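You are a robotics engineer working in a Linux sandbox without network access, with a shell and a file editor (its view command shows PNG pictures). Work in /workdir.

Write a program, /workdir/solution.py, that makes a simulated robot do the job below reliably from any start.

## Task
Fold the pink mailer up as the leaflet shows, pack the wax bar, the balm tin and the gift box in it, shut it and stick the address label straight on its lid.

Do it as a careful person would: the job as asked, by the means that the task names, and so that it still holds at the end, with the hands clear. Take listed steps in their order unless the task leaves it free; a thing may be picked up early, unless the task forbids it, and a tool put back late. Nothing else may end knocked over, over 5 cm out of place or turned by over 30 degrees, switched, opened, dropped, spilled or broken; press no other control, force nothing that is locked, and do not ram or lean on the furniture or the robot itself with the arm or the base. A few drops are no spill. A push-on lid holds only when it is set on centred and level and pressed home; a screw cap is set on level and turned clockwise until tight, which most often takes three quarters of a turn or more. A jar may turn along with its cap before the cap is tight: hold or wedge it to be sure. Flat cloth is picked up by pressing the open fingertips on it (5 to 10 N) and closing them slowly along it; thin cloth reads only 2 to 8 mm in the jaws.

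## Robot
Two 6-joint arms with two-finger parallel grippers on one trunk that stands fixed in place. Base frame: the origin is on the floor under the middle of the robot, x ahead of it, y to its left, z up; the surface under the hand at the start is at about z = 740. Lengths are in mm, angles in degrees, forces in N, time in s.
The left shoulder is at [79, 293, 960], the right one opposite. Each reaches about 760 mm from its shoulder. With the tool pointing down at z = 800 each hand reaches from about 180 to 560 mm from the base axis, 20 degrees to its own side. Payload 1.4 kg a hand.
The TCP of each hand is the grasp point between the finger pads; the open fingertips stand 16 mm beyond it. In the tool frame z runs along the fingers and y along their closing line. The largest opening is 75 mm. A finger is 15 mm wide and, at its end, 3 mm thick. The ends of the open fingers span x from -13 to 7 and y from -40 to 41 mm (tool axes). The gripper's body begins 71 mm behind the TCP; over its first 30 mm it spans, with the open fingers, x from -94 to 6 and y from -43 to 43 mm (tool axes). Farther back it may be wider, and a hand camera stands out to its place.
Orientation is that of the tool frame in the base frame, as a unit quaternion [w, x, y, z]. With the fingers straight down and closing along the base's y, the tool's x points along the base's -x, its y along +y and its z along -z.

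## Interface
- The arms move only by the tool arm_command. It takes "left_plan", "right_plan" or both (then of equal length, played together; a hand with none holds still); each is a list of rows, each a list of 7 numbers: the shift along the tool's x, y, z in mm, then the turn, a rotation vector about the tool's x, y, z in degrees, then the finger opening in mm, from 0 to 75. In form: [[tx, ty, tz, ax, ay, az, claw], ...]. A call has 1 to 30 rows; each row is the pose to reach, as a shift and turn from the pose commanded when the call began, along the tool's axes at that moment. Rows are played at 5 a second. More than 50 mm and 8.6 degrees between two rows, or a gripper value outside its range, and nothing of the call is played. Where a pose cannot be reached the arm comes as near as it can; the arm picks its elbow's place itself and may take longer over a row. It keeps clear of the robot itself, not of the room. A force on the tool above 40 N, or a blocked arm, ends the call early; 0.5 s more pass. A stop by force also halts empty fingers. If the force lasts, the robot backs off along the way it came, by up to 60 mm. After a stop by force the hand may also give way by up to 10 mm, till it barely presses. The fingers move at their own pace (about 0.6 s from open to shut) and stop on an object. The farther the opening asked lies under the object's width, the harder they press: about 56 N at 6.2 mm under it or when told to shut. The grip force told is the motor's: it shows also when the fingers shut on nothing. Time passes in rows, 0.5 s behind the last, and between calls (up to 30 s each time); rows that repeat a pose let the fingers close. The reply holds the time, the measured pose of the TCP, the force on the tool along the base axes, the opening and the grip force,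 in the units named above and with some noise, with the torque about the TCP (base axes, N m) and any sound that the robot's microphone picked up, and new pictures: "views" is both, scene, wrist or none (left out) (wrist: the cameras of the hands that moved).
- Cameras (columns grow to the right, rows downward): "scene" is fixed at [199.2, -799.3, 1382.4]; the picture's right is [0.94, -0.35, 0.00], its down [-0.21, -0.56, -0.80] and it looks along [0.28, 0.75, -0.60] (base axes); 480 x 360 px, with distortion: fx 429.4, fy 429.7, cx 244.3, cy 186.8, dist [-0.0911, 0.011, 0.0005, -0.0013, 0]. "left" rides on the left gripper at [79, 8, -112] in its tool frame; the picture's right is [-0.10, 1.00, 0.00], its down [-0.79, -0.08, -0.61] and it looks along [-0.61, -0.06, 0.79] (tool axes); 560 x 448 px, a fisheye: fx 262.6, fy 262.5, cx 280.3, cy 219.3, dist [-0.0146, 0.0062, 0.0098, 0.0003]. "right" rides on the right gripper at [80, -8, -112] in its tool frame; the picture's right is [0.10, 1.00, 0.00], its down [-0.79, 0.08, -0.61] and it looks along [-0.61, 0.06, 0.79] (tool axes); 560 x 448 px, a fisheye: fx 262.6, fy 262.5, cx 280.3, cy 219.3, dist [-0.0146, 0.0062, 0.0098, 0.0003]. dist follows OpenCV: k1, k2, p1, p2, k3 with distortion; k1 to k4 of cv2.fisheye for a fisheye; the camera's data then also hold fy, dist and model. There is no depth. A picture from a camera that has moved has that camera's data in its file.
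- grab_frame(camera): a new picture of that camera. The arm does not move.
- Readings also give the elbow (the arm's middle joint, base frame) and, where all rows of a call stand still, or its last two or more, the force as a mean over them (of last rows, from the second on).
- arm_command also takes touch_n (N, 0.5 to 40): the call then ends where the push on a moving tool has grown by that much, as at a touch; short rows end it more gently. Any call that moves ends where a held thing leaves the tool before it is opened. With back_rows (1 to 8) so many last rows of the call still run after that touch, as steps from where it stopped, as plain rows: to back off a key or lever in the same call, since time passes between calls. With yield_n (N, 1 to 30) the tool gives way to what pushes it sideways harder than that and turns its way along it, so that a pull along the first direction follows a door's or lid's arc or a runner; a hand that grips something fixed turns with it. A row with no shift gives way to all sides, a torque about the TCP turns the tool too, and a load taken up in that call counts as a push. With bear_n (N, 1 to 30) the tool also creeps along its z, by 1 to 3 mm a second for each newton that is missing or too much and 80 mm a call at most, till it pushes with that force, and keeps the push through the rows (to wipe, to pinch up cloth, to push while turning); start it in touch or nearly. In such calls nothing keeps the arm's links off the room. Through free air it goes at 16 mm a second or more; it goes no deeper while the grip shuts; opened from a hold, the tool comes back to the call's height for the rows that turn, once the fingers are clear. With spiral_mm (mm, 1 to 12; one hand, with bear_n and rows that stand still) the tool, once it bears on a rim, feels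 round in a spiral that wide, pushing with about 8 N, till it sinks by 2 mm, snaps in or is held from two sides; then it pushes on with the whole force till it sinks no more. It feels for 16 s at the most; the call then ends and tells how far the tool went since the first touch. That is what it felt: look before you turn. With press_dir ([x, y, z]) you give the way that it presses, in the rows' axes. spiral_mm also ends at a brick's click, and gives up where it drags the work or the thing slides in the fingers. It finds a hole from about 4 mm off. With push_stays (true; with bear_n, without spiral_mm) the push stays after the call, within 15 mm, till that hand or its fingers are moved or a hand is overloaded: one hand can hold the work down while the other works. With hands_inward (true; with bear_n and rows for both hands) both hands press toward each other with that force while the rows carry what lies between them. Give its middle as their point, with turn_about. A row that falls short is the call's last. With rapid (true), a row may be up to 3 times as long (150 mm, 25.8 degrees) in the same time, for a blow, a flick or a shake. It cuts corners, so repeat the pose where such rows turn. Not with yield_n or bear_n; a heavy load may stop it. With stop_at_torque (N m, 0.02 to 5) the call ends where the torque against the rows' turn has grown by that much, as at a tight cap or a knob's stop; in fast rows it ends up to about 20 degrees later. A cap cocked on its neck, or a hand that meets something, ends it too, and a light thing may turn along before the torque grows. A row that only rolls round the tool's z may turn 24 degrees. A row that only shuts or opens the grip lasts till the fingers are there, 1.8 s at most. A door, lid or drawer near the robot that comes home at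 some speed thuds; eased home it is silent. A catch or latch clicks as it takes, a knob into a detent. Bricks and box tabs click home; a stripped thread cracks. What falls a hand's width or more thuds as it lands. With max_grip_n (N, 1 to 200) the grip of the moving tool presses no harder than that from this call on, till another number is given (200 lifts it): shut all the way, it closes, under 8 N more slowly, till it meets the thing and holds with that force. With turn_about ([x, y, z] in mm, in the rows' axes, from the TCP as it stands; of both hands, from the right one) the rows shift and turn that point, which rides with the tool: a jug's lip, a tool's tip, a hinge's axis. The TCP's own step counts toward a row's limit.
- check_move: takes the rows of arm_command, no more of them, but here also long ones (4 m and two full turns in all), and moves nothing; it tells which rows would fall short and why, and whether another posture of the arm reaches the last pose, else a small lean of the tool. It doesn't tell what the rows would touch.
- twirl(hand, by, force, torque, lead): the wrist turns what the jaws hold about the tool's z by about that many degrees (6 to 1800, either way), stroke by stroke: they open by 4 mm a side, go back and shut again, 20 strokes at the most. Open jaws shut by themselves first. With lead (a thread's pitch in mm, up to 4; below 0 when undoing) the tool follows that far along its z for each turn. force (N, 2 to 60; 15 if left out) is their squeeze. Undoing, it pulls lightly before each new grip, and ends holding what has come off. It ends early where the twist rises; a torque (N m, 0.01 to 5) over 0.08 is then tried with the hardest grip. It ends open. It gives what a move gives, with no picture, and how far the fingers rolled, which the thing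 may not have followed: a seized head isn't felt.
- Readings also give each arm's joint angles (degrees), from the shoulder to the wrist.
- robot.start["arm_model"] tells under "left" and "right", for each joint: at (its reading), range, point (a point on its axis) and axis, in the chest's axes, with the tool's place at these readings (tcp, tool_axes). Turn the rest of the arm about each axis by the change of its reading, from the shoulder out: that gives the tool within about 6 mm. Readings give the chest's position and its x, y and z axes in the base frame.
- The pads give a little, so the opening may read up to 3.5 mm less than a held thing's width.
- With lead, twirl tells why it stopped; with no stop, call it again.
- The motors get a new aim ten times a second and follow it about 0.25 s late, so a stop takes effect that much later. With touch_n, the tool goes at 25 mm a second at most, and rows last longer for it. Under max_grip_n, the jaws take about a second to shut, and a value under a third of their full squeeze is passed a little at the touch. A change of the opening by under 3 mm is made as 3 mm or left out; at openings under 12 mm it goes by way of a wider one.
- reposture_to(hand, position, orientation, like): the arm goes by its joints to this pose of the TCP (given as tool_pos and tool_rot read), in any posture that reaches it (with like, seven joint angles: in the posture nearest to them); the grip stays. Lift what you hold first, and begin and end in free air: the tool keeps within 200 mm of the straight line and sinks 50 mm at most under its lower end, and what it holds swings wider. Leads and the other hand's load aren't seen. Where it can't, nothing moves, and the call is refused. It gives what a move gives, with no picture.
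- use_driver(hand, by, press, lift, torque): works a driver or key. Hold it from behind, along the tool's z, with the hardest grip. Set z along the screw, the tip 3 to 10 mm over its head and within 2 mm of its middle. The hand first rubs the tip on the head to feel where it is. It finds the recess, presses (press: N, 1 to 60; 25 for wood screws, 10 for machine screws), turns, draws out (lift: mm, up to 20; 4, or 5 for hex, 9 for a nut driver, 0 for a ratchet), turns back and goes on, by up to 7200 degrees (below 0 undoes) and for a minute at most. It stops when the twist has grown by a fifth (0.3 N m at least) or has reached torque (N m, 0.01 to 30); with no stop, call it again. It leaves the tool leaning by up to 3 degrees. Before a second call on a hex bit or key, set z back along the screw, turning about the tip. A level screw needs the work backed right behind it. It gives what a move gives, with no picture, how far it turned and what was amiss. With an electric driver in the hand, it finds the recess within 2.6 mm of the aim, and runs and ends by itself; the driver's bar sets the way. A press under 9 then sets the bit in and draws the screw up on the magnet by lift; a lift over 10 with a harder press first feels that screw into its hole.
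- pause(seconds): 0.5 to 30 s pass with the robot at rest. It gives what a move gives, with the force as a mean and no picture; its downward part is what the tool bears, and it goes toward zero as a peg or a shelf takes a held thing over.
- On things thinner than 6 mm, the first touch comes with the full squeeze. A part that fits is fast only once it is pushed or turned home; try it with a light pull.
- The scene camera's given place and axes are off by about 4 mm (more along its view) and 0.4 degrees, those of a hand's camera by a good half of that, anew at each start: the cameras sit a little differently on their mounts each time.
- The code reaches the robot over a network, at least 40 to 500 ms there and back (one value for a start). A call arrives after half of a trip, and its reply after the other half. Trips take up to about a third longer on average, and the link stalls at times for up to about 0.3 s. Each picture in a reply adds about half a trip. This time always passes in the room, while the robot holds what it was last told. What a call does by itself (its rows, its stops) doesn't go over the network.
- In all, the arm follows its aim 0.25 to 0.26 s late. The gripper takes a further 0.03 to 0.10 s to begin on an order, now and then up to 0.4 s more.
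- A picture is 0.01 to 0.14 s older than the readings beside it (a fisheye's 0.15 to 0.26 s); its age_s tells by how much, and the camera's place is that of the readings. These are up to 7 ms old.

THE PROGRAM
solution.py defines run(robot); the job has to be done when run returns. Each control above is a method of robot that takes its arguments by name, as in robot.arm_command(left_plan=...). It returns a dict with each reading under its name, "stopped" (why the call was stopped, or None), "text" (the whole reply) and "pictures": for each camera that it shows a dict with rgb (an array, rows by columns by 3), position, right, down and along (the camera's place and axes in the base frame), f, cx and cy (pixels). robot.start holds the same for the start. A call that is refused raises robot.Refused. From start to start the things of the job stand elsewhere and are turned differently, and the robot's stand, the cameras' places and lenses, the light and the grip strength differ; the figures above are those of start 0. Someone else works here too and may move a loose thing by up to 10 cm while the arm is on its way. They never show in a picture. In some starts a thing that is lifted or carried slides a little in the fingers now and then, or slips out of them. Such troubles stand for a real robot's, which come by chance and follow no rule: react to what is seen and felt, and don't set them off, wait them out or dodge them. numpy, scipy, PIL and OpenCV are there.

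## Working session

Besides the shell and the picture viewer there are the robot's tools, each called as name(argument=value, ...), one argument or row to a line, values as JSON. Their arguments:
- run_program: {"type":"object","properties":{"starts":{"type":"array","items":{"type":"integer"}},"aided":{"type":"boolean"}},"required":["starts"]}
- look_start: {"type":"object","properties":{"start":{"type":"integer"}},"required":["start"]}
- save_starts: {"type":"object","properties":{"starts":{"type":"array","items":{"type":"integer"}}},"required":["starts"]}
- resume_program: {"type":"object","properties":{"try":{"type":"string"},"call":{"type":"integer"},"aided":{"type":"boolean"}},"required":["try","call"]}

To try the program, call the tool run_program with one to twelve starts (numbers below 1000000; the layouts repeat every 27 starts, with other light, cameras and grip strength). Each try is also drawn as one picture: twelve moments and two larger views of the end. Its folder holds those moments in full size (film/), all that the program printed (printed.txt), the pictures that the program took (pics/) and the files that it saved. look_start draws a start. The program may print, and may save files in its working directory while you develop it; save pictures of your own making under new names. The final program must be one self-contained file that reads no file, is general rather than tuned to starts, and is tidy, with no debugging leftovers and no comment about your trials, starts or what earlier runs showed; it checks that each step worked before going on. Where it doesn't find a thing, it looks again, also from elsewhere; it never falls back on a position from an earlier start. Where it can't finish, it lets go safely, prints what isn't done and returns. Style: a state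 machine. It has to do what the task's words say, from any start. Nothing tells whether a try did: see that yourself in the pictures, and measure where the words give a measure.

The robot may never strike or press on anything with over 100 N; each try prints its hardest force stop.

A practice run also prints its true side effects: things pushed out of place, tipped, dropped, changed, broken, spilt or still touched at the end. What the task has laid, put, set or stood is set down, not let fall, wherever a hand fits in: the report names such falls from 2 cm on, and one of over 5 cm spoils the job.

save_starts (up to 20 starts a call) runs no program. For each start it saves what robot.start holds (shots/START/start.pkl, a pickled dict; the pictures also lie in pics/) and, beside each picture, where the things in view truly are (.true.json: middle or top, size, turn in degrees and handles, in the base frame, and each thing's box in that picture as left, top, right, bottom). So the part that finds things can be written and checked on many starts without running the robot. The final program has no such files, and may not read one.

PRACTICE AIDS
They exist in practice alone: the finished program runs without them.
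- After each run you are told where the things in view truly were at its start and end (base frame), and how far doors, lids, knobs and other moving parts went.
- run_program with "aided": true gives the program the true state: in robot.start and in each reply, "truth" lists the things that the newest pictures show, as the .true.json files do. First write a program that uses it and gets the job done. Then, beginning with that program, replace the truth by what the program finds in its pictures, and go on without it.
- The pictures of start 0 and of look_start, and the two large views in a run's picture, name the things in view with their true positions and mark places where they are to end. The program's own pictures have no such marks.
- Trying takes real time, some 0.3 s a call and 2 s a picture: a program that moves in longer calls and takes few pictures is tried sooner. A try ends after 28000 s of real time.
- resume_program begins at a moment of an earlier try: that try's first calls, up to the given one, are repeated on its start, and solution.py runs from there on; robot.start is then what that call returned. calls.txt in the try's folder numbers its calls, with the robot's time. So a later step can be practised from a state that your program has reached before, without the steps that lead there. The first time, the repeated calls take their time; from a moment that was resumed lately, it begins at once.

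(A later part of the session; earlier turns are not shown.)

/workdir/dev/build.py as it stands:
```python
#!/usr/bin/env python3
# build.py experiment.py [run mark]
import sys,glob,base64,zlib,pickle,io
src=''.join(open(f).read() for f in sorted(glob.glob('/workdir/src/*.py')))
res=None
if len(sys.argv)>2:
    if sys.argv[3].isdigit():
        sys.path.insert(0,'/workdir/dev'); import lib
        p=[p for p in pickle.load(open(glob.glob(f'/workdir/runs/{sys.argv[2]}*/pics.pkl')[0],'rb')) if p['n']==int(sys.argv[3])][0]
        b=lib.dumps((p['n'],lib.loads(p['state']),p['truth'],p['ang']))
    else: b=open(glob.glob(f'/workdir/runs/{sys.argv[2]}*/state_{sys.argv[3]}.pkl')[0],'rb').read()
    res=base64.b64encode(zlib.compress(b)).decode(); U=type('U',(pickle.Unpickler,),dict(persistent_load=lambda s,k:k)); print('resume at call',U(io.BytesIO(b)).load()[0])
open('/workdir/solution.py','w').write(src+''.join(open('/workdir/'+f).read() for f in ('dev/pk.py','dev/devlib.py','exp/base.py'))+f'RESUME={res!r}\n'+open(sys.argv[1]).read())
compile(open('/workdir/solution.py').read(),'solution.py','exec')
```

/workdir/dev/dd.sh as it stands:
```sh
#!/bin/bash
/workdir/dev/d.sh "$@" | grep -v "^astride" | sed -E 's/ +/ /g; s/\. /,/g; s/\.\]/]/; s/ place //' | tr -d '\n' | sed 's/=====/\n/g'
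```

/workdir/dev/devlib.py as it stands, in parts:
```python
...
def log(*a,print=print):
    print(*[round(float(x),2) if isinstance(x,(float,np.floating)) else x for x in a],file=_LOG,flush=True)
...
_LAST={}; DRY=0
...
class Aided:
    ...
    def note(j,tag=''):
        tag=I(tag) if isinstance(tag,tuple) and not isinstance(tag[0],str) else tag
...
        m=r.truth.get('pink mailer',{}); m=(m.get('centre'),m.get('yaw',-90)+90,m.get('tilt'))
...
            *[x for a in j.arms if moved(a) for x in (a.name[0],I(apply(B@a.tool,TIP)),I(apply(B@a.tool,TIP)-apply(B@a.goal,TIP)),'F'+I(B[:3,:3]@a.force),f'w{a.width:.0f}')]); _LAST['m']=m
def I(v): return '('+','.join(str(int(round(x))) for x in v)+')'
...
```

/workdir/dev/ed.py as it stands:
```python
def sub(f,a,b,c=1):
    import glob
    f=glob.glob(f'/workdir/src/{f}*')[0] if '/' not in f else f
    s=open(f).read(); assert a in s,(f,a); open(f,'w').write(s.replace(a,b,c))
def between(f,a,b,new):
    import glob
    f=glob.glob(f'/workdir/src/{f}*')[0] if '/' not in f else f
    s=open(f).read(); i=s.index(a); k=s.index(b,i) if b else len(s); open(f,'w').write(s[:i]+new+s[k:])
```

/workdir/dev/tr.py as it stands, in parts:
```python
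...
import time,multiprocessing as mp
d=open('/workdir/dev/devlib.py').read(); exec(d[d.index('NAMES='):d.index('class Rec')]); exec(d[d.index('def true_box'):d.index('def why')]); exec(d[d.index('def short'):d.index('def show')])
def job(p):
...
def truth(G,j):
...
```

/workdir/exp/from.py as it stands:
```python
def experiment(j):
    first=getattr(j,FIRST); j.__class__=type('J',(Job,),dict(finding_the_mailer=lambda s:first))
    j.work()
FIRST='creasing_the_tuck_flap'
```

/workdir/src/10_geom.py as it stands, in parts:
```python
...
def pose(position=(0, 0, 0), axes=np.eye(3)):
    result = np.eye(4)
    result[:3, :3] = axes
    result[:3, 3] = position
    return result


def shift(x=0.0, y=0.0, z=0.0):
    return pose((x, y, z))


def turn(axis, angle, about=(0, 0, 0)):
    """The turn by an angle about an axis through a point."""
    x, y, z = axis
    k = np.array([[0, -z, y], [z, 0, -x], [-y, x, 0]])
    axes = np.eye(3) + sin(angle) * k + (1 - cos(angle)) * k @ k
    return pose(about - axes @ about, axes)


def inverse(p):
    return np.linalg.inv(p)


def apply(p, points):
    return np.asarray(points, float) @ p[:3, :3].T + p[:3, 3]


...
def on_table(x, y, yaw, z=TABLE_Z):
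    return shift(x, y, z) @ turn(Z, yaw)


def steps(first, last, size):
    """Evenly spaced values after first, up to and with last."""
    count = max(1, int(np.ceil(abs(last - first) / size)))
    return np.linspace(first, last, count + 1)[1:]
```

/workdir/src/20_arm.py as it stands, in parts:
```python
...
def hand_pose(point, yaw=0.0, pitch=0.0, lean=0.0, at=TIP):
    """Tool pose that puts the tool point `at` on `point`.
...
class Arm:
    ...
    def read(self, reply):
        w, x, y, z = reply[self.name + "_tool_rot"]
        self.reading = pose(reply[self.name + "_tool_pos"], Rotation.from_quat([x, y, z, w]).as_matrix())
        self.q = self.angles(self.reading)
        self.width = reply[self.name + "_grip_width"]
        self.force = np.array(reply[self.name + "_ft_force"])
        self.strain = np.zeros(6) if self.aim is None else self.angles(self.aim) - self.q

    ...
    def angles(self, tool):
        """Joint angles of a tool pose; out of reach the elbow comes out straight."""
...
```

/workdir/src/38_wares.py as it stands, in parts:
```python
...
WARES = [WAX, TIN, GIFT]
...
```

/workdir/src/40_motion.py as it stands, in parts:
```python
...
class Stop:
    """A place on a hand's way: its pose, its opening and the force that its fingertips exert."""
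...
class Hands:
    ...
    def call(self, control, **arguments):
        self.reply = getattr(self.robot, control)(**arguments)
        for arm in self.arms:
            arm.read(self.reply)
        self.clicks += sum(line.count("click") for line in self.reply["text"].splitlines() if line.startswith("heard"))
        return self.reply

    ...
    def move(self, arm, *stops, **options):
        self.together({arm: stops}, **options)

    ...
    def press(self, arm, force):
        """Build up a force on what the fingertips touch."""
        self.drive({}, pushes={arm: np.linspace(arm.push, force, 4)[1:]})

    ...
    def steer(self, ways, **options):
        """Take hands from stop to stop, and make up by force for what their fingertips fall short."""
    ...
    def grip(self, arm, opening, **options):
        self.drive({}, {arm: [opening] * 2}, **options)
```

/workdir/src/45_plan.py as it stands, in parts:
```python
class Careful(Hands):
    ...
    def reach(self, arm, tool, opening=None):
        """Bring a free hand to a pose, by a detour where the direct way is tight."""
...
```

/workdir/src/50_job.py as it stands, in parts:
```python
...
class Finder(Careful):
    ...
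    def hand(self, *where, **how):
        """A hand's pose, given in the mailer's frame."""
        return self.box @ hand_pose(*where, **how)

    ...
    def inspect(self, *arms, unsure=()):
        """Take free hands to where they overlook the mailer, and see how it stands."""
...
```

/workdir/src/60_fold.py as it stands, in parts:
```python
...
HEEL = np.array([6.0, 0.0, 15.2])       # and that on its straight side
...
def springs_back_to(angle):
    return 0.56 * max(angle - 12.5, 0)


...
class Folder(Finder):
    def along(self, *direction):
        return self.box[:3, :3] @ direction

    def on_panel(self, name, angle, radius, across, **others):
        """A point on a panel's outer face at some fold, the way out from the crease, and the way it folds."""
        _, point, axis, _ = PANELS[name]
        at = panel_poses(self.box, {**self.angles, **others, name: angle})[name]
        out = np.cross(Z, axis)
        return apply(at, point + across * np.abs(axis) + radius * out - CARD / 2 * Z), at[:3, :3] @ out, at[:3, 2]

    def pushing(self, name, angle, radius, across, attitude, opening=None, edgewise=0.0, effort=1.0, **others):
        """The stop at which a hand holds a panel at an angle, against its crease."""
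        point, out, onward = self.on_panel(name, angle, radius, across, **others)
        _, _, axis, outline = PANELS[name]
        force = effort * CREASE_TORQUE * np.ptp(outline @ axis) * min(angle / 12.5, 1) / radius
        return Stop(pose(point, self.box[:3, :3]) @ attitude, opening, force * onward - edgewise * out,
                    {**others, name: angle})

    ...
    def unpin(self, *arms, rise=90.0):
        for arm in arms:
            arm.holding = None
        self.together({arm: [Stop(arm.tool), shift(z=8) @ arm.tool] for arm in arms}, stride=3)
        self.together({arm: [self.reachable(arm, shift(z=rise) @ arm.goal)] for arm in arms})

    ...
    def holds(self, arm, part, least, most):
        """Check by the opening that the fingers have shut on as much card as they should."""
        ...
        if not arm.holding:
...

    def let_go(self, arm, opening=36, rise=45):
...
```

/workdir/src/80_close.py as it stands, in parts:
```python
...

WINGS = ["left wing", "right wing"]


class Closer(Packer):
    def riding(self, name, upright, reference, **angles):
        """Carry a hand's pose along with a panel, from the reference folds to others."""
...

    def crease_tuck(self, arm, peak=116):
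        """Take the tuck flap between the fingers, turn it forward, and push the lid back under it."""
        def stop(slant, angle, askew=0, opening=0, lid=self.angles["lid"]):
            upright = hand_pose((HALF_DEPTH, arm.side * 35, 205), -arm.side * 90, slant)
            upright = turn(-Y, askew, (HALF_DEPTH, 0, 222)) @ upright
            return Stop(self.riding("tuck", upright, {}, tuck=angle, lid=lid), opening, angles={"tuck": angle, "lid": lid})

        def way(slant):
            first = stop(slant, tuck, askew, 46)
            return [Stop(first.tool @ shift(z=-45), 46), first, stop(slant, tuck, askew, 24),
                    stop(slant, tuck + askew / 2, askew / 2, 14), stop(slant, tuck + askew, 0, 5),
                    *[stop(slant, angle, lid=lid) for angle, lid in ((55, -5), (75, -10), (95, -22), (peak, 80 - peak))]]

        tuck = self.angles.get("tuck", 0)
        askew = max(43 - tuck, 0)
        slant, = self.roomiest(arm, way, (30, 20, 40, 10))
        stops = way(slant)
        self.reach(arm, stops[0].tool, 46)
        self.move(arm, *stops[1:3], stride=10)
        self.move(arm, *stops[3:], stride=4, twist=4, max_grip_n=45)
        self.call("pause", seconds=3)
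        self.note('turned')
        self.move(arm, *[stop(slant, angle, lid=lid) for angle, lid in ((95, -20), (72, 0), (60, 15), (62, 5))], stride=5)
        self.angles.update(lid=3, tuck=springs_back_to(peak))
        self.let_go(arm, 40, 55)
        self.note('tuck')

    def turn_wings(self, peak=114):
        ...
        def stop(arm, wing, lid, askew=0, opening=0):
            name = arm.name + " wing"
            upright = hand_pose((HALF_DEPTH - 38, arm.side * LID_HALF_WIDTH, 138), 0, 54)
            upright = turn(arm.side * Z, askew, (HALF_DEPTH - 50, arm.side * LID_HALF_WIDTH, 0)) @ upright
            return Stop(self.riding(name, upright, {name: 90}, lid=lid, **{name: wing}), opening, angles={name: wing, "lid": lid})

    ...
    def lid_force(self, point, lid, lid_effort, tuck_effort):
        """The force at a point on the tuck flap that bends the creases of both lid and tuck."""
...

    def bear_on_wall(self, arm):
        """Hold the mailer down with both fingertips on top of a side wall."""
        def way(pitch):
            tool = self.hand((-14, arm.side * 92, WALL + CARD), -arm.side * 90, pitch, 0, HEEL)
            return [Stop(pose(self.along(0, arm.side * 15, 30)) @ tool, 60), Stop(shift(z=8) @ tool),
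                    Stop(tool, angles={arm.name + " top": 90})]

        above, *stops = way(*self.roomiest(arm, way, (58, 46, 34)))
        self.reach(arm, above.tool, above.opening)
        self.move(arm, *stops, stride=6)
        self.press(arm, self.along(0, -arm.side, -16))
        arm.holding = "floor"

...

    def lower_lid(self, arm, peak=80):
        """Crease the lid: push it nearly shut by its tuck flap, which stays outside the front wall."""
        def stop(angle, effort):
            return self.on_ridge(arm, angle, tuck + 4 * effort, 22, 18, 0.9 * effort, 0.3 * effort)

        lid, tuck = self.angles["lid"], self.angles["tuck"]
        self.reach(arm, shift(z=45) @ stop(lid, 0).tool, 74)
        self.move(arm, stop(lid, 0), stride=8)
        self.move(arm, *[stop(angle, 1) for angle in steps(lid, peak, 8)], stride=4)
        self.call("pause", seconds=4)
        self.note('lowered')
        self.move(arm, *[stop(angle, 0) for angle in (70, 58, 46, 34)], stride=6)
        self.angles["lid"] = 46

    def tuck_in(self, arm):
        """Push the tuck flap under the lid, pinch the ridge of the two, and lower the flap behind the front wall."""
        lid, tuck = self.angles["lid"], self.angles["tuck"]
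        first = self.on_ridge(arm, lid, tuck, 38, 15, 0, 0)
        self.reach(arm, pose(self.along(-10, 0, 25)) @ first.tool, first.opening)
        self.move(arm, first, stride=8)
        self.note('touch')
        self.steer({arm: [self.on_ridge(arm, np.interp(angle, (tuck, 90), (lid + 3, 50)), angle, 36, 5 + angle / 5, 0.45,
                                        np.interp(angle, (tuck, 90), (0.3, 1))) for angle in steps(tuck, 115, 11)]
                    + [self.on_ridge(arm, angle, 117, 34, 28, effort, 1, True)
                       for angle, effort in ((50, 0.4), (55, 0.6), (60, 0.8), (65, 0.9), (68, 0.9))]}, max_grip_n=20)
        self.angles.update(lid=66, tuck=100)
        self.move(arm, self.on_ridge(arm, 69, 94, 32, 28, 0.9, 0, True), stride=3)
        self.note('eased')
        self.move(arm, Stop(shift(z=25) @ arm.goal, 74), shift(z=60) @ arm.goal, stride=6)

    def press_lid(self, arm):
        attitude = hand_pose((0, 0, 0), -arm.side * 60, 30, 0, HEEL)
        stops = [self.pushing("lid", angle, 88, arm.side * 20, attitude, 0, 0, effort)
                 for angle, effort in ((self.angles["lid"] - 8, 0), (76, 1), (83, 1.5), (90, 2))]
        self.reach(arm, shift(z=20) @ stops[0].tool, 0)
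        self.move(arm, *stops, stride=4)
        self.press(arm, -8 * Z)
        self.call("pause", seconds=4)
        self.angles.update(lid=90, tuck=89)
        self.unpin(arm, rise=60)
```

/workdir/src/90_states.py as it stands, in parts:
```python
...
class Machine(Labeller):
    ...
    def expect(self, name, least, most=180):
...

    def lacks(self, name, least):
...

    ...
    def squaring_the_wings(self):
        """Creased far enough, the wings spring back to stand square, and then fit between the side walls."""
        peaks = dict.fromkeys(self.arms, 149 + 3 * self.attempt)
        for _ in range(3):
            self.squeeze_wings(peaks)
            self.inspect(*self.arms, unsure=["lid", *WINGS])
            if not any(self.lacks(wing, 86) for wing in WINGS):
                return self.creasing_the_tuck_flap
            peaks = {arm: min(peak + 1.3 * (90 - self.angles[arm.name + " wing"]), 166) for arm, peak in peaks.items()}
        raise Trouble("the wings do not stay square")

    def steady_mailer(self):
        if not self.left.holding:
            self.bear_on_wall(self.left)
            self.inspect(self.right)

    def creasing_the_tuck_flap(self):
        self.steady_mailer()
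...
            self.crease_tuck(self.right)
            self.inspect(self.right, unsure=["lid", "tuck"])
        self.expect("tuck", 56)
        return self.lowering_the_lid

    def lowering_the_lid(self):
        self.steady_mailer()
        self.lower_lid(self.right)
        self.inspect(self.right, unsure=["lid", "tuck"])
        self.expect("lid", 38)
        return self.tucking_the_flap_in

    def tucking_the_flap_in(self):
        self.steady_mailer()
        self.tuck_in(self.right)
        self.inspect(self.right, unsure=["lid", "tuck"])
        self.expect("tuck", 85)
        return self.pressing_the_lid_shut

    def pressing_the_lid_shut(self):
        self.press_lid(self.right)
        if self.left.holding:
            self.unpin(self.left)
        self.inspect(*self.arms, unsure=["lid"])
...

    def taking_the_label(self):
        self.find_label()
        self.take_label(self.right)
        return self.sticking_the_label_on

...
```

```bash
cd /workdir && grep -n "def note" -A28 dev/devlib.py | cut -c1-260; cat dev/L.sh
```

```text
97:    def note(j,tag=''):
98-        tag=I(tag) if isinstance(tag,tuple) and not isinstance(tag[0],str) else tag
99-        r=j.robot; B=inverse(j.box); last=_LAST.setdefault('ang',{}); ch=[k for k in PANELS if k in r.fresh and abs(r.ang[k]-last.get(k,0))>(.35 if k in('front','back') else 2)]; last.update({k:r.ang[k] for k in ch})
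100-        m=r.truth.get('pink mailer',{}); m=(m.get('centre'),m.get('yaw',-90)+90,m.get('tilt'))
101-        log(f'[{r.n}]',tag,*(m if m!=_LAST.get('m') else ()),' '.join(f'{short(k)}={r.ang[k]:.{int(k in ("front","back"))}f}' for k in ch),'|',
102-            *[x for a in j.arms if moved(a) for x in (a.name[0],I(apply(B@a.tool,TIP)),I(apply(B@a.tool,TIP)-apply(B@a.goal,TIP)),'F'+I(B[:3,:3]@a.force),f'w{a.width:.0f}')]); _LAST['m']=m
103-def I(v): return '('+','.join(str(int(round(x))) for x in v)+')'
104-def true_box(seen,angles):
105-    P=panel_poses(pose(),angles); a=[];b=[]
106-    for k,t in seen.items():
107-        _,p,ax,o=PANELS[k]; p=p.copy()
108-        if 'ear' in k: p[0]=89*np.sign(o[0,0])
109-        if 'wing' in k: p[0]=175
110-        a.append(apply(P[k],p)[:2]); b.append(t['pivot'][:2])
111-    a,b=np.array(a)@[1,1j],np.array(b)@[1,1j]; w=np.sum((b-b.mean())*np.conj(a-a.mean())); w/=abs(w); c=b.mean()-w*a.mean()
112-    return on_table(c.real,c.imag,np.angle(w,deg=True))
113-def why(j,arm,stops):
114-    an=dict(j.angles); op=arm.opening; o=j.other(arm); out=[]
115-    for i,s in enumerate(stops):
116-        an.update(s.angles); op=op if s.opening is None else s.opening; S=arm_solids(arm,s.tool,op); M=mailer_solids(j.box,an); F={k:S.pop(k) for k in list(S) if k[:3] in('tip','fin')}
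117-        q=arm.motor_angles(s.tool); e=np.r_[np.minimum(q-arm.limits[:,0],arm.limits[:,1]-q),q[2]-arm.crook-14]
118-        g1=gap({**S,**F},{**{'o '+k:v for k,v in arm_solids(o,o.goal,o.opening).items()},**PLATFORM}); g2=gap(S,{**M,**TABLE,**j.things}); g3=gap(F,{**{k:v for k,v in M.items() if k not in s.angles and apply(v[1],v[0].middle)[2]>745},**j.things})
119-        out+=[(round(3*(e.min()-3)),'joint',int(e.argmin()),i),(round(g1[0]-8),*g1[1:],i),(round(g2[0]),*g2[1:],i),(round(g3[0]+6),*g3[1:],i)]
120-    seen={}
121-    for x in sorted(out,key=lambda x:x[0]): seen.setdefault(x[1:3],x)
122-    return [x for x in seen.values() if x[0]<12][:3]
123-Arm.held={}
124-Arm.holding=False
#!/bin/bash
# L.sh run from to [width]
sed -n "$2,$3p" /workdir/runs/$1*/log.txt | sed -E 's/\.0([], ])/\1/g; s/  +/ /g; s/, /,/g' | cut -c1-${4:-170}
```

```bash
cd /workdir && python3 - <<'E'
exec(open('dev/ed.py').read())
sub('/workdir/dev/devlib.py',"_LAST['m']=m\n","""_LAST['m']=m
        for w in WARES:
            t=r.truth.get(w.name)
            if t and m[0] is not None:
                p=apply(inverse(on_table(*m[0][:2],m[1])),t['centre'])
                if np.abs(p[:2]).max()<80 and p[2]<30 and np.abs(p-_LAST.get(w.name,999)).max()>2.5: _LAST[w.name]=p; log('      ware',w.name[:4],I(p),t['tilt'])
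""")
between('80','    def lower_lid(self','    def tuck_in','''    def on_lid(self, arm, angle, effort):
        """The stop of a wide open hand that pushes the lid from behind with its farther finger."""
        attitude = turn(-Y, angle / 3) @ hand_pose((0, 0, 0), -arm.side * 90, 38, 0, HEEL + arm.side * 37 * Y)
        return self.pushing("lid", angle, 92, arm.side * 10, attitude, 74, 0, effort)

    def lower_lid(self, arm, peak=78):
        """Crease the lid: push it nearly shut, with the tuck flap still outside the front wall."""
        lid = self.angles["lid"]
        first = self.on_lid(arm, lid - 7, 0)
        self.reach(arm, shift(z=55) @ first.tool, first.opening)
        self.move(arm, first, stride=8)
        self.move(arm, *[self.on_lid(arm, angle, 1) for angle in steps(lid, peak, 8)], stride=4)
        self.call("pause", seconds=4)
        self.note('lowered')
        self.move(arm, *[self.on_lid(arm, angle, 0) for angle in (68, 56, 44, 32)], stride=6)
        self.move(arm, shift(z=35) @ arm.goal)
        self.angles["lid"] = 46

''')
between('80','    def press_lid(self','','''    def press_lid(self, arm):
        stops = [self.on_lid(arm, *row) for row in ((self.angles["lid"] - 8, 0), (76, 1), (83, 1.5), (90, 2))]
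        self.reach(arm, shift(z=20) @ stops[0].tool, stops[0].opening)
        self.move(arm, *stops, stride=4)
        self.press(arm, -8 * Z)
        self.call("pause", seconds=4)
        self.note('shut')
        self.angles.update(lid=90, tuck=89)
        self.unpin(arm, rise=70)
''')
E
sed -i "s/^FIRST=.*/FIRST='folding_the_wings'/" exp/from.py; python3 dev/build.py exp/from.py 077 creasing_the_tuck_flap; FING=0 dev/dd.sh 0 17 | sed 's/.*bear_on//'
```

```text
resume at call 365

_wall (58,) [(6, 'tip 1', 'left outer', 2), (8, 'tip 1', 'left wing', 1)]tuck finger -2 finger -1/tuck/r/0lowered finger -0 tip -1/tuck/r/0seen finger -1 tip 1/left top/l/0 reach (60, 60, 80) [(3, 'joint', 2, 10), (4, 'tip 1', 'o finger -1', 0), (9, 'joint', 5, 0)]seen finger -1 tip 1/lid/l/0
_wall (58,) [(6, 'tip 1', 'left outer', 2), (8, 'tip 1', 'left wing', 1)]tuck finger -2 finger -1/tuck/r/0lowered finger -0 tip -1/tuck/r/0seen finger -1 tip 1/left top/l/0 reach (0, 0, 0) [(3, 'plate', 'o finger -1', 9)]seen hands 5 plate/tip -1/5; finger -1 tip 1/lid/l/0
```

resume_program(
  try="077_start0",
  call=365,
  aided=true,
)

```text
start 0: the program ran to its end; ended at 1099 s after 77 calls; force stops 0; side effects: none; picture: runs/087_start0/film.png
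truly, at the start (base frame, mm): pink mailer middle [362.0, -96.0, 741.0], turned -73.0 degrees; wax bar middle [435.0, 245.0, 753.0], turned -79.0 degrees; pink mailer inside top [366.0, -95.0, 743.0], turned -73.0 degrees; balm tin middle [350.0, 224.0, 753.0], turned -68.0 degrees; gift box middle [521.0, 266.0, 753.0], turned -72.0 degrees; address label middle [431.0, -420.0, 815.0], turned -54.0 degrees; pink mailer left inner wall middle [303.0, 92.0, 741.0], turned to 0.0 degrees (shut 90.0, open 0.0); order tray middle [435.0, 245.0, 744.0], turned -76.0 degrees; pink mailer left wall top middle [313.0, 58.0, 741.0], turned to 0.0 degrees (shut 90.0, open 0.0); pink mailer front wall middle [277.0, -123.0, 741.0], turned to 0.0 degrees (shut 90.0, open 0.0); pink mailer left back ear middle [411.0, 40.0, 741.0], turned to 0.0 degrees (shut 90.0, open 0.0); pink mailer left outer wall middle [324.0, 24.0, 741.0], turned to -0.0 degrees (shut 90.0, open 0.0); pink mailer right front ear middle [313.0, -232.0, 741.0], turned to -0.0 degrees (shut 90.0, open 0.0); pink mailer right outer wall middle [400.0, -216.0, 741.0], turned to -0.0 degrees (shut 90.0, open 0.0); pink mailer left lid wing middle [499.0, 58.0, 741.0], turned to 0.0 degrees (shut 90.0, open 0.0); pink mailer right wall top middle [410.0, -251.0, 741.0], turned to 0.0 degrees (shut 90.0, open 0.0)
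truly, at the end (base frame, mm): pink mailer middle [396.0, -6.0, 741.0], turned -88.0 degrees; wax bar middle [381.0, -4.0, 752.0], turned -1.0 degrees; balm tin middle [376.0, 48.0, 752.0], turned -135.0 degrees; address label middle [431.0, -420.0, 815.0], turned -54.0 degrees; pink mailer left wall top middle [394.0, 84.0, 807.0], turned to 88.6 degrees (shut 90.0, open 0.0); pink mailer left outer wall middle [394.0, 88.0, 774.0], turned to 89.6 degrees (shut 90.0, open 0.0); pink mailer left lid wing middle [422.0, 77.0, 860.0], turned to 90.4 degrees (shut 90.0, open 0.0); pink mailer left inner wall middle [394.0, 80.0, 775.0], turned to 90.8 degrees (shut 90.0, open 0.0); pink mailer right lid wing middle [426.0, -88.0, 860.0], turned to 88.4 degrees (shut 90.0, open 0.0); order tray middle [435.0, 245.0, 744.0], turned -76.0 degrees; pink mailer right wall top middle [398.0, -96.0, 807.0], turned to 89.5 degrees (shut 90.0, open 0.0); pink mailer tuck flap middle [416.0, -5.0, 926.0], turned to 64.1 degrees (shut 90.0, open 0.0); pink mailer right outer wall middle [399.0, -99.0, 774.0], turned to 89.6 degrees (shut 90.0, open 0.0); pink mailer lid middle [448.0, -5.0, 861.0], turned to 4.1 degrees (shut 90.0, open 0.0); pink mailer front wall middle [339.0, -7.0, 774.0], turned to 89.5 degrees (shut 90.0, open 0.0); pink mailer back wall middle [452.0, -5.0, 774.0], turned to 90.4 degrees (shut 90.0, open 0.0)
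truly, parts that move: pink mailer left inner wall turns from 90 (shut) to 0 (open) degrees: 0 at the start, 0 to 109.7 on the way, 90.8 at the end; pink mailer left wall top turns from 90 (shut) to 0 (open) degrees: 0 at the start, 0 to 98.2 on the way, 88.6 at the end; pink mailer front wall turns from 90 (shut) to 0 (open) degrees: 0 at the start, 0 to 143.7 on the way, 89.5 at the end; pink mailer left back ear turns from 90 (shut) to 0 (open) degrees: 0 at the start, 0 to 142.2 on the way, 89.5 at the end; pink mailer left outer wall turns from 90 (shut) to 0 (open) degrees: -0 at the start, -0 to 95.8 on the way, 89.6 at the end; pink mailer right front ear turns from 90 (shut) to 0 (open) degrees: -0 at the start, -19.8 to 139.1 on the way, 89.5 at the end; pink mailer right outer wall turns from 90 (shut) to 0 (open) degrees: -0 at the start, -0 to 95.3 on the way, 89.6 at the end; pink mailer left lid wing turns from 90 (shut) to 0 (open) degrees: 0 at the start, -2.4 to 154.7 on the way, 90.4 at the end
```

```bash
cd /workdir && dev/L.sh 087 1 200 170
```

```text
== mark folding_the_wings 365 t 861.5
[368] seen (418,-4,0) [-1.6 0.6 -0.2] sh0.98 front=90/89 back=90 lid=-31 LFE=90/90 LBE=90 LO=90/90 LT=90/89 LI=90/91 RFE=90/90 RBE=90 RO=90/90 RT=90/90 RI=90/90
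[371] astride [427,-4,742] 0 0 back=89.4 lid=-32 LBE=90 LW=-2 LO=90 LT=89 LI=91 RBE=90 RO=90 RT=90 | l (98,123,118) (-2,1,-6) F(-1,-1,0) w20 r (99,-122,119) (-1,1,-5) F(-
 ware wax (-5,1,12) 0
 ware balm (1,51,13) 0
 ware gift (2,-49,21) 21
[374] turned [436,2,745] -2 3 front=86 back=94 LFE=90 LW=60 RW=43 RI=90 | l (15,109,131) (2,6,0) F(1,0,-1) w2 r (16,-108,130) (-2,0,-2) F(1,1,-1) w2
 ware wax (-12,1,15) 3
 ware balm (-11,51,15) 3
 ware gift (-6,-50,15) 3
[376] turned [431,-3,743] 0 1 front=88.3 LW=56 RFE=90 RW=58 | l (11,106,128) (-2,4,-3) F(1,-1,-1) w2 r (11,-105,127) (-2,-3,-4) F(1,1,-1) w2
 ware balm (-14,51,14) 1
[382] seen (430,-4,-1) [0.5 0.4 0.3] sh0.98 lid=-2 LW=59/59 RW=58/58
== mark squaring_the_wings 382 t 919.2
[386] ('steer',[-0,-2,0],[0,2,0]) [437,-2,741] 0 0 back=90.6 lid=-4 LW=125 RW=124 | l (38,54,140) (-1,-2,3) F(3,2,-1) w46 r (36,-53,139) (-3,3,2) F(2,0,-1) w48
 ware wax (-15,1,12) 0
 ware gift (-9,-49,12) 0
[387] ('steer',[0.1,-1.8,-0.3],[0.2,1.6,-0.2]) [438,-2,741] 0 0 LW=133 RW=134 | l (38,42,137) (-2,-2,1) F(1,2,2) w43 r (38,-42,138) (-2,3,1) F(-1,-1,1) w43
 ware balm (-17,51,12) 0
[388] ('steer',[0.3,-1.5,-0.3],[0.3,1.1,-0.1]) [441,-2,741] 0 0 LW=142 RW=142 | l (45,33,138) (3,-2,1) F(-2,1,0) w37 r (44,-35,137) (2,1,0) F(-1,-1,1) w37
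[389] ('steer',[-0.1,-0.9,-0.2],[0.1,0.8,0]) [439,-1,741] 1 0 LW=150 RW=149 | l (45,28,137) (0,-4,0) F(-3,1,0) w31 r (45,-30,136) (0,2,-1) F(-2,-2,1) w32
[390] squeezed |
[395] seen (431,-2,0) [-1. 0.3 0. ] sh0.97 LW=85/85 RW=91/88
[399] ('steer',[0,-2,0],[-0,2,0]) [440,-2,741] 0 0 LW=124 RW=129 | l (38,53,142) (-3,-3,4) F(3,1,0) w49 r (39,-51,141) (-2,5,3) F(3,-1,-1) w44
[400] ('steer',[0.3,-1.7,-0.4],[0,1.2,-0.1]) [440,-3,741] 1 0 LW=134 RW=133 | l (40,43,137) (-2,-1,0) F(-1,1,0) w43 r (39,-41,138) (-2,3,0) F(0,0,-1) w43
[401] ('steer',[0.4,-1.4,-0.4],[0.1,0.6,-0]) [440,-7,741] 1 0 LW=149 RW=143 | l (47,31,136) (0,-1,-1) F(-3,0,0) w33 r (44,-36,137) (0,0,0) F(-2,0,0) w36
 ware gift (-12,-48,12) 0
[402] ('steer',[0.3,-1.2,-0.2],[0.1,0.6,-0]) [441,-8,741] 1 0 LW=155 RW=149 | l (49,27,137) (0,-2,0) F(-2,1,1) w27 r (47,-31,136) (0,2,-1) F(-2,-2,0) w32
[403] squeezed |
[408] seen (433,-8,1) [-1.1 0.4 -0.3] sh0.98 LW=90/91
== mark creasing_the_tuck_flap 408 t 1004.8
[413] seen (433,-7,1) [-1. 1.3 -0.3] sh0.98 
[418] turned [445,-8,742] 2 0 front=89.5 back=86 lid=-32 tuck=116 LW=91 RW=88 | l (-14,87,71) (1,-1,-2) F(1,1,18) w60 r (90,-33,161) (-2,2,1) F(-4,-2,2) w2
[422] tuck [444,-8,741] 2 0 back=90.6 tuck=67 | l (-58,121,10) (-44,33,-63) F(0,-1,6) w60 r (-22,-64,208) (0,0,0) F(1,0,-1) w40
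[425] seen (437,-8,1) [-0.2 0.2 -0.2] sh0.96 tuck=66
== mark lowering_the_lid 425 t 1049.0
[430] lowered [398,-5,741] 0 0 lid=35 tuck=84 | r (-55,1,92) (13,6,17) F(-2,-2,8) w75
 ware balm (-19,54,12) 0
[435] seen (386,-7,2) [-2.7 0. 0.4] sh0.90 lid=5
[438] seen (386,-5,1) [-3. 1.9 -0.1] sh0.96 
!! Trouble while lowering the lid: the lid stands at 5 degrees.
!! Not done: lowering the lid,and the steps after it.
== mark None 442 t 1098.9
== mark end 442 t 1098.9
real 455.76 cpu 31.05 pics 16
```

```bash
cd /workdir && sed -n '/def take_ear/,/def let_go/p' src/60_fold.py; sed -n '/def roll_side/,$p' src/60_fold.py; sed -n '/def inspect/,/def locate(/p' src/50_job.py
```

```text
    def take_ear(self, arm, wall):
        def way(pitch):
            arm.upright = hand_pose((x, arm.side * EAR_AT, z), 0, pitch)
            grasp = self.on_ear(arm, wall, self.angles.get(wall, 0), 36)
            upright = [self.on_ear(arm, wall, 89, 0)] * (wall == "front")
            return [Stop(grasp.tool @ shift(z=-40), 36, angles=grasp.angles), grasp, *upright]

        x, z, pitches = (28, 33, range(50, 121, 5)) if wall == "back" else (-25, 36, range(15, 41, 5))
        above, grasp, *_ = way(*self.roomiest(arm, way, pitches))
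        self.reach(arm, above.tool, 36)
        self.move(arm, grasp)
        self.grip(arm, 0, max_grip_n=45)
        self.note('gripped')
        self.holds(arm, "ear", 1, 5)

    def heave(self, arm, wall, angle, down):
        """Turn a wall by the ear that a hand holds, as far as the hand has room."""
        first = self.on_ear(arm, wall, self.angles.get(wall, 0))
        arm.upright = arm.upright @ inverse(first.tool) @ arm.goal
        stops = [self.on_ear(arm, wall, part, None, down) for part in steps(first.angles[wall], angle, 3)]
        stops[1:] = itertools.takewhile(lambda stop: self.leeway(arm, [stop]) > 4, stops[1:])
        self.move(arm, *stops, twist=4)
        self.angles.update(stops[-1].angles)
        self.note(('heaved', round(self.angles[wall])))
        return self.angles[wall]

    def carry(self, target):
        """Move the mailer by what the hands hold of it."""
        change, lift, self.box = target @ inverse(self.box), shift(z=5), target
        self.together({arm: [lift @ arm.tool, lift @ change @ arm.tool, Stop(change @ arm.tool, push=arm.push)]
                       if arm.holding else [arm.goal, self.lookout(arm), self.lookout(arm)]
                       for arm in self.arms}, stride=10, twist=2)
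        self.note('carried')

    def hold_ears(self, arm):
        """Stand the fingertips on the floor, and shut them on the ends of both ears of a side."""
        ears = {f"{arm.name} {part}": angle for part, angle in (("front ear", 90), ("back ear", 90), ("outer", 30))}
        outside, astride, low = [self.hand((15, arm.side * y, z), 0, 33) for y, z in ((94, 25), (EAR_AT, 20), (EAR_AT, 6))]
        self.reach(arm, outside @ shift(z=-65), 36)
        self.move(arm, Stop(outside, angles=ears), Stop(astride, 12), stride=12)
        self.move(arm, low, Stop(low, push=-7 * Z), stride=4)
        self.grip(arm, 0, max_grip_n=45)
        self.note('shut')
        self.holds(arm, "ears", 1, 6)
        self.press(arm, -12 * Z)
        self.note('firm')

    def holds(self, arm, part, least, most):
        """Check by the opening that the fingers have shut on as much card as they should."""
        arm.holding = part if least <= arm.width <= most or DRY else None
        if not arm.holding:
            raise Trouble(f"the {arm.name} hand has shut on {arm.width:.0f} mm")

    def let_go(self, arm, opening=36, rise=45):
    def roll_side(self, arm):
        """Roll a side wall down over the ears with one finger while the other backs it."""
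        side = arm.name

        def stop(outer, roll):
            top = np.interp(roll, (0, 25, 100, 160), (0, 13, 65, 80))
            radius, lean, opening, effort = [np.interp(roll, ROLLING[0], values) for values in ROLLING[1:]]
            attitude = hand_pose((0, 0, 0), 0, 48, -arm.side * min(lean + 0.6 * (90 - outer), 45),
                                 (5, -arm.side * opening / 2, 15.2))
            return self.pushing(side + " inner", roll - top, radius, 28, attitude, opening, 0, effort * (roll > rolled),
                                **{side + " outer": outer, side + " top": top})

        raised, rolled = self.angles[side + " outer"], min(self.rolled(arm), 110)
        first = stop(raised - 10, 0.8 * rolled)
        self.reach(arm, first.tool @ shift(z=-45), first.opening)
        self.move(arm, first, *[stop(outer, rolled + 10) for outer in steps(raised, 90, 20)], stride=12)
        self.note('upright')
        self.move(arm, *[stop(90, roll) for roll in ROLLING[0] if roll > rolled + 12], stride=6)
        self.note('rolled')

    def rolled(self, arm):
        return max(sum(self.angles.get(f"{arm.name} {part}", 0) for part in ("top", "inner")), 0)

    def lock(self, *names):
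        self.locked.update(names)
        self.angles.update(dict.fromkeys(names, 90))

    def astride(self, arm, opening):
        """The stop of a hand that has a rolled wall between its fingers and its palm on top."""
        return Stop(self.hand((34, arm.side * (95 - opening / 2), 20), 0, 50), opening, -3 * Z, finished_wall(arm))

    def square_wall(self, arm):
        arm.contact = PALM
        self.move(arm, self.astride(arm, 38), stride=4)
        self.press(arm, -24 * Z)
        self.note('squared')
        self.press(arm, -3 * Z)
        self.move(arm, self.astride(arm, 12), stride=2)

    def press_tabs(self, arm, *forces):
        """Pinch the rolled wall flat and press it down; tells whether its tabs have clicked home."""
        for force in forces:
            self.press(arm, -3 * Z)
            self.grip(arm, 0, max_grip_n=45)
            self.note('pinched')
            if not 6 < arm.width < 12 and not DRY:
                raise Trouble(f"the {arm.name} wall is not between the fingers")
            self.grip(arm, 16)
            self.press(arm, -force * Z)
            self.note(force)
            if self.clicks or DRY:
                return True
        return False

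    def keep_wall(self, arm):
        """Take the wall that has just clicked home by its faces."""
        self.lock(*finished_wall(arm))
        self.move(arm, Stop(arm.tool), self.hand((30, arm.side * 89.8, 36), 0, 40), stride=6)
        arm.contact = TIP
        self.grip(arm, 0)
        self.press(arm, -8 * Z)
        self.holds(arm, "wall", 6, 12)
    def inspect(self, *arms, unsure=()):
        """Take free hands to where they overlook the mailer, and see how it stands."""
        for _ in range(2):
            before = self.box
            for arm in arms:
                if np.abs(difference(arm.goal, self.lookout(arm))).max() > 15:
                    self.reach(arm, self.lookout(arm), 75)
            self.track(unsure)
            if np.abs(difference(before, self.box)).max() < 25:
                return

    def survey(self, arm, *places):
        """Sights of the table round the places, one after the other."""
        for x, y in places:
            tool = hand_pose((np.clip(x - 40, 280, 480), np.clip(y, -480, 480), TABLE_Z + 190), 0, 10)
            with suppress(NoRoom):
                self.reach(arm, self.reachable(arm, tool), 75)
                yield self.sight(arm)

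    def beside_mailer(self, side):
        return [self.box[:2, 3] + (x, side * y) for x, y in ((70, 340), (-50, 300), (160, 380), (40, 470), (-60, 170), (120, 190))]

    def locate(self, sights, ware):
```

```bash
cd /workdir && python3 - <<'E'
exec(open('dev/ed.py').read())
between('80','    def bear_on_wall(self','','''    def take_wall(self, arm):
        """Hold the mailer down by the front end of a side wall, clear of the lid's flaps."""
        grasp = self.hand((-24, arm.side * 89.8, 55), 0, 54)
        self.reach(arm, pose(self.along(-10, 0, 45)) @ grasp, 36)
        self.move(arm, grasp, stride=8)
        self.grip(arm, 0, max_grip_n=45)
        self.holds(arm, "wall", 6, 12)
        self.press(arm, -9 * Z)

    def on_ridge(self, arm, lid, tuck, lean, astride=False):
        """The stop of a hand with one fingertip on the tuck flap, and the other on the lid or else wide of it."""
        axes = self.box[:3, :3] @ (turn(-Y, lean) @ hand_pose((0, 0, 0), -arm.side * 90, 38))[:3, :3]
        front = self.on_panel("tuck", tuck, 36, arm.side * 10, lid=lid)[0]
        back, _, inward = self.on_panel("lid", lid, 0, 0)
        opening = min((back - front) @ inward / (arm.side * axes[:, 1] @ inward), 74) if astride else 74
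        return Stop(pose(front, axes) @ pose(arm.side * opening / 2 * Y - HEEL), opening, angles={"lid": lid, "tuck": tuck})

    def pinch_ridge(self, arm):
        """Push the tuck flap under the lid, and take the ridge of the two between the fingers."""
        def stop(part):
            angle, tilt = tuck + part * (TUCKED - tuck), lid + part * (16 - lid)
            stop = self.on_ridge(arm, tilt, angle, 8 - 18 * part)
            point = self.on_panel("tuck", angle, 36, 0, lid=tilt)[0]
            stop.push = min(0.3 + part, 1) * self.lid_force(point, tilt, 0.7, 1.1) * (part > 0)
            return stop

        lid, tuck = self.angles["lid"], self.angles["tuck"]
        self.reach(arm, shift(z=35) @ stop(0).tool, 74)
        self.move(arm, stop(0), stride=8)
        self.note('touch')
        self.steer({arm: [stop(part) for part in steps(0, 1, 0.2)]})
        self.move(arm, self.on_ridge(arm, 16, TUCKED, -10, True), stride=3, max_grip_n=25)
        self.angles.update(lid=16, tuck=TUCKED)
        arm.holding = "ridge"
        self.note('pinched')

    def tuck_in(self, arm):
        """Lower the pinched flap behind the front wall. Pushing toward the lid's crease keeps the mailer from sliding."""
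        def stop(lid, tuck=TUCKED):
            stop = self.on_ridge(arm, lid, tuck, 0.85 * lid - 24, True)
            _, out, onward = self.on_panel("lid", lid, 0, 0)
            stop.push = np.interp(lid, (16, 45), (1.5, 2.7)) * onward - np.interp(lid, (30, 55), (2.5, 0)) * out
            return stop

        self.steer({arm: [stop(lid) for lid in (20, 30, 40, 48, 55, 61, 66, 69)]})
        self.call("pause", seconds=3)
        self.angles.update(lid=67, tuck=98)
        arm.holding = None
        self.move(arm, stop(69, 96), stride=3)
        self.note('eased')
        self.move(arm, Stop(shift(z=25) @ arm.goal, 74), shift(z=60) @ arm.goal, stride=6)

    def press_lid(self, arm):
        attitude = hand_pose((0, 0, 0), -arm.side * 60, 30, 0, HEEL)
        stops = [self.pushing("lid", angle, 88, arm.side * 10, attitude, 0, 0, effort)
                 for angle, effort in ((self.angles["lid"] - 8, 0), (76, 1), (83, 1.5), (90, 2))]
        self.reach(arm, shift(z=20) @ stops[0].tool, 0)
        self.move(arm, *stops, stride=4)
        self.press(arm, -8 * Z)
        self.call("pause", seconds=4)
        self.note('shut')
        self.angles.update(lid=90, tuck=89)
        self.unpin(arm, rise=60)
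''')
sub('80','WINGS = ["left wing", "right wing"]\n','WINGS = ["left wing", "right wing"]\nTUCKED = 118        # the fold at which the tuck flap passes behind the front wall\n')
sub('80','((95, -20), (72, 0), (60, 15), (62, 5))','((95, -20), (72, 0), (62, 9), (64, 2))')
sub('80','self.angles.update(lid=3, tuck=springs_back_to(peak))','self.angles.update(lid=-3, tuck=66)')
sub('80','''            return Stop(self.riding(name, upright, {name: 90}, lid=lid, **{name: wing}), opening, angles={name: wing, "lid": lid})''',
'''            return Stop(self.riding(name, upright, {name: 90}, lid=lid, **{name: wing}), opening, -2 * Z * (lid > 0),
                        {name: wing, "lid": lid})''')
between('90','    def steady_mailer(self','    def taking_the_label','''    def steady_mailer(self):
        if not self.left.holding:
            self.take_wall(self.left)
            self.inspect(self.right)

    def creasing_the_tuck_flap(self):
        self.steady_mailer()
        if self.lacks("tuck", 56):
            self.crease_tuck(self.right)
            self.inspect(self.right, unsure=["lid", "tuck"])
        self.expect("tuck", 56)
        return self.tucking_the_flap_in

    def tucking_the_flap_in(self):
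        self.steady_mailer()
        self.pinch_ridge(self.right)
        self.let_go(self.left)
        self.inspect(self.left, unsure=["lid", "tuck"])
        self.expect("tuck", 106)
        self.tuck_in(self.right)
        self.inspect(self.right, unsure=["lid", "tuck"])
        self.expect("tuck", 85)
        return self.pressing_the_lid_shut

    def pressing_the_lid_shut(self):
        self.press_lid(self.right)
        self.inspect(*self.arms, unsure=["lid"])
        self.expect("lid", 86)
        return self.taking_the_label

''')
sub('90','149 + 3 * self.attempt','151 + 3 * self.attempt')
sub('90','self.lacks(wing, 86)','self.lacks(wing, 85)')
E
sed -i "s/^FIRST=.*/FIRST='creasing_the_tuck_flap'/" exp/from.py; python3 dev/build.py exp/from.py 087 creasing_the_tuck_flap; FING=0 dev/dd.sh 0 17 | sed 's/.*squared//'
```

```text
resume at call 408

 card -1 plate/right top/r/0[420,-10,0,18,18]mark packing finger -5 finger -1/right outer/r/0('steer', [0.0, -2.0, 0.0], [0.0, 2.0, 0.0]) finger -0 finger 1/tuck/l/0('steer', [0.0, -2.0, 0.0], [0.0, 2.0, 0.0]) card -0 knuckles/tuck/l/0turned finger -3 tip 1/left top/l/swingseen finger -1 tip 1/lid/r/0 reach (60, 60, 80) [(3, 'joint', 2, 10), (4, 'tip 1', 'o finger -1', 0), (9, 'joint', 5, 0)]seen finger -1 tip 1/lid/l/0
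 card -1 plate/right top/r/0[420,30,0,18,18]carried finger -5 finger -1/right outer/r/2('steer', [0.0, -2.0, 0.0], [0.0, 2.0, 0.0]) finger -0 finger 1/tuck/l/0('steer', [0.0, -2.0, 0.0], [0.0, 2.0, 0.0]) card -0 knuckles/tuck/l/0turned finger -3 tip 1/left top/l/swingseen finger -1 tip 1/lid/r/0 reach (0, 0, 0) [(3, 'plate', 'o finger -1', 9)]seen hands 5 plate/tip -1/5; finger -1 tip 1/lid/l/0
```

resume_program(
  try="087_start0",
  call=408,
  aided=true,
)

```text
start 0: the program ran to its end; ended at 1110 s after 46 calls; force stops 0; side effects: none; picture: runs/088_start0/film.png
truly, at the start (base frame, mm): pink mailer middle [362.0, -96.0, 741.0], turned -73.0 degrees; wax bar middle [435.0, 245.0, 753.0], turned -79.0 degrees; pink mailer inside top [366.0, -95.0, 743.0], turned -73.0 degrees; balm tin middle [350.0, 224.0, 753.0], turned -68.0 degrees; gift box middle [521.0, 266.0, 753.0], turned -72.0 degrees; address label middle [431.0, -420.0, 815.0], turned -54.0 degrees; pink mailer left inner wall middle [303.0, 92.0, 741.0], turned to 0.0 degrees (shut 90.0, open 0.0); order tray middle [435.0, 245.0, 744.0], turned -76.0 degrees; pink mailer left wall top middle [313.0, 58.0, 741.0], turned to 0.0 degrees (shut 90.0, open 0.0); pink mailer front wall middle [277.0, -123.0, 741.0], turned to 0.0 degrees (shut 90.0, open 0.0); pink mailer left back ear middle [411.0, 40.0, 741.0], turned to 0.0 degrees (shut 90.0, open 0.0); pink mailer left outer wall middle [324.0, 24.0, 741.0], turned to -0.0 degrees (shut 90.0, open 0.0); pink mailer right front ear middle [313.0, -232.0, 741.0], turned to -0.0 degrees (shut 90.0, open 0.0); pink mailer right outer wall middle [400.0, -216.0, 741.0], turned to -0.0 degrees (shut 90.0, open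 0.0); pink mailer left lid wing middle [499.0, 58.0, 741.0], turned to 0.0 degrees (shut 90.0, open 0.0); pink mailer right wall top middle [410.0, -251.0, 741.0], turned to 0.0 degrees (shut 90.0, open 0.0)
truly, at the end (base frame, mm): pink mailer middle [441.0, -24.0, 741.0], turned -87.0 degrees; wax bar middle [425.0, -21.0, 752.0], turned 1.0 degrees; pink mailer inside top [445.0, -24.0, 743.0], turned -87.0 degrees; balm tin middle [419.0, 29.0, 752.0], turned -134.0 degrees; gift box middle [428.0, -72.0, 752.0], turned 179.0 degrees; address label middle [431.0, -420.0, 815.0], turned -54.0 degrees; pink mailer right lid wing middle [451.0, -107.0, 839.0], turned to 88.5 degrees (shut 90.0, open 0.0); pink mailer right wall top middle [445.0, -115.0, 807.0], turned to 89.5 degrees (shut 90.0, open 0.0); pink mailer left lid wing middle [444.0, 58.0, 839.0], turned to 90.4 degrees (shut 90.0, open 0.0); pink mailer tuck flap middle [408.0, -26.0, 897.0], turned to 58.1 degrees (shut 90.0, open 0.0); pink mailer left wall top middle [438.0, 66.0, 807.0], turned to 87.6 degrees (shut 90.0, open 0.0); pink mailer right outer wall middle [446.0, -118.0, 774.0], turned to 89.6 degrees (shut 90.0, open 0.0); pink mailer right inner wall middle [445.0, -111.0, 775.0], turned to 89.8 degrees (shut 90.0, open 0.0); pink mailer lid middle [468.0, -23.0, 852.0], turned to 33.9 degrees (shut 90.0, open 0.0); pink mailer left outer wall middle [437.0, 69.0, 774.0], turned to 89.6 degrees (shut 90.0, open 0.0); pink mailer left inner wall middle [438.0, 62.0, 775.0], turned to 91.8 degrees (shut 90.0, open 0.0)
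truly, parts that move: pink mailer left inner wall turns from 90 (shut) to 0 (open) degrees: 0 at the start, 0 to 91.8 on the way, 91.8 at the end; pink mailer left wall top turns from 90 (shut) to 0 (open) degrees: 0 at the start, 0 to 88.7 on the way, 87.6 at the end; pink mailer front wall turns from 90 (shut) to 0 (open) degrees: 0 at the start, 0 to 89.7 on the way, 89.3 at the end; pink mailer left back ear turns from 90 (shut) to 0 (open) degrees: 0 at the start, 0 to 0 on the way, 0 at the end; pink mailer left outer wall turns from 90 (shut) to 0 (open) degrees: -0 at the start, -0 to 89.9 on the way, 89.6 at the end; pink mailer right front ear turns from 90 (shut) to 0 (open) degrees: -0 at the start, -0 to 89.5 on the way, 89.5 at the end; pink mailer right outer wall turns from 90 (shut) to 0 (open) degrees: -0 at the start, -0 to 89.6 on the way, 89.6 at the end; pink mailer left lid wing turns from 90 (shut) to 0 (open) degrees: 0 at the start, -2.4 to 154.7 on the way, 90.4 at the end
```

```bash
cd /workdir && dev/L.sh 088 1 200 170
```

```text
== mark creasing_the_tuck_flap 408 t 1005.0
[414] seen (433,-6,1) [-0.9 1.7 -0.2] sh0.96 front=90/90 back=90/90 lid=-4/-6 LFE=90/90 LBE=90 LW=88/91 LO=90/90 LT=90/89 LI=90/92 RFE=90 RBE=90 RW=89/88 RO=90 RT=90/90 R
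[419] turned [442,-6,742] 1 0 front=89.5 lid=-34 tuck=118 LFE=90 LW=91 LO=90 LT=89 LI=92 RW=88 RT=90 | l (-24,85,54) (0,-3,-1) F(2,0,10) w9 r (89,-32,159) (-3,3,-1) F(-3,
 ware wax (-16,1,12) 0
 ware balm (-18,50,13) 0
 ware gift (-11,-49,12) 0
[423] tuck [442,-6,741] 1 0 back=90.1 lid=-4 tuck=68 | r (-15,-62,210) (1,0,0) F(2,1,0) w40
[426] seen (435,-6,0) [ 0.3 0.6 -0.3] sh0.96 tuck=69
== mark tucking_the_flap_in 426 t 1046.8
[428] touch | r (69,-5,204) (2,0,3) F(3,1,1) w75
[429] ('steer',[0.4,0,-3]) lid=7 tuck=87 | r (52,-7,180) (-6,-2,-11) F(-1,0,2) w75
[430] ('steer',[0.9,-0.2,-2.9]) tuck=90 | r (49,-7,175) (-1,-2,-4) F(-3,0,1) w75
[431] ('steer',[1.4,-0.2,-3.5]) lid=12 tuck=102 | r (42,-7,164) (-1,-2,-4) F(-3,0,1) w75
[432] ('steer',[1.9,-0.1,-3.6]) lid=8 tuck=117 | r (40,-9,150) (1,-4,-6) F(-4,-1,2) w75
[433] ('steer',[2.1,-0,-2.9]) tuck=124 | r (43,-8,143) (6,-3,-2) F(-4,-1,3) w75
[434] pinched lid=11 tuck=120 | r (23,-6,150) (4,-1,2) F(3,0,0) w38
[440] seen (435,-7,1) [ 1.2 -0.5 0.3] sh0.96 lid=13/11 tuck=118/118 LW=92/91
[441] ('steer',[-0.7,-0,-2.9]) back=91 lid=19 tuck=114 RBE=90 RO=90 RI=90 | l (-24,152,177) (0,1,2) F(0,-1,-2) w75 r (10,-4,148) (-3,1,3) F(2,1,3) w38
[442] ('steer',[-0.2,0.1,-3.7]) lid=31 tuck=112 | r (-6,-5,138) (-7,0,2) F(1,0,4) w38
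[443] ('steer',[0.1,0.4,-3.9]) lid=40 | r (-17,-6,126) (-8,-1,2) F(1,-1,5) w38
[444] ('steer',[0.7,0.9,-4.5]) lid=54 tuck=109 | r (-29,-6,109) (-12,-1,-5) F(0,1,3) w38
[445] ('steer',[1.6,1.1,-4.5]) [445,-6,741] 1 0 lid=62 | r (-31,-7,98) (-9,-1,-7) F(-1,0,3) w39
[446] ('steer',[2.1,1,-4.2]) [451,-7,741] 2 0 lid=68 tuck=105 | r (-30,-8,89) (-6,-3,-7) F(1,1,2) w39
 ware gift (-14,-47,12) 0
[447] ('steer',[2.5,1,-3.9]) [453,-7,741] 2 0 lid=72 | r (-28,-9,82) (-1,-4,-7) F(-1,1,2) w39
[448] ('steer',[2.1,0.9,-3.1]) [454,-7,741] 2 0 | r (-28,-9,80) (-1,-4,-4) F(-1,-1,4) w39
[450] eased [439,-7,742] -4 0 front=88.4 tuck=102 | r (-43,-6,84) (-3,-1,-4) F(2,1,1) w45
[454] seen (434,-24,2) [-0. 1.2 -0.2] sh0.95 lid=34/34 tuck=60/58
!! Trouble while tucking the flap in: the tuck stands at 60 degrees.
!! Not done: tucking the flap in,and the steps after it.
== mark None 454 t 1109.5
== mark end 454 t 1109.5
real 186.25 cpu 13.61 pics 8
```

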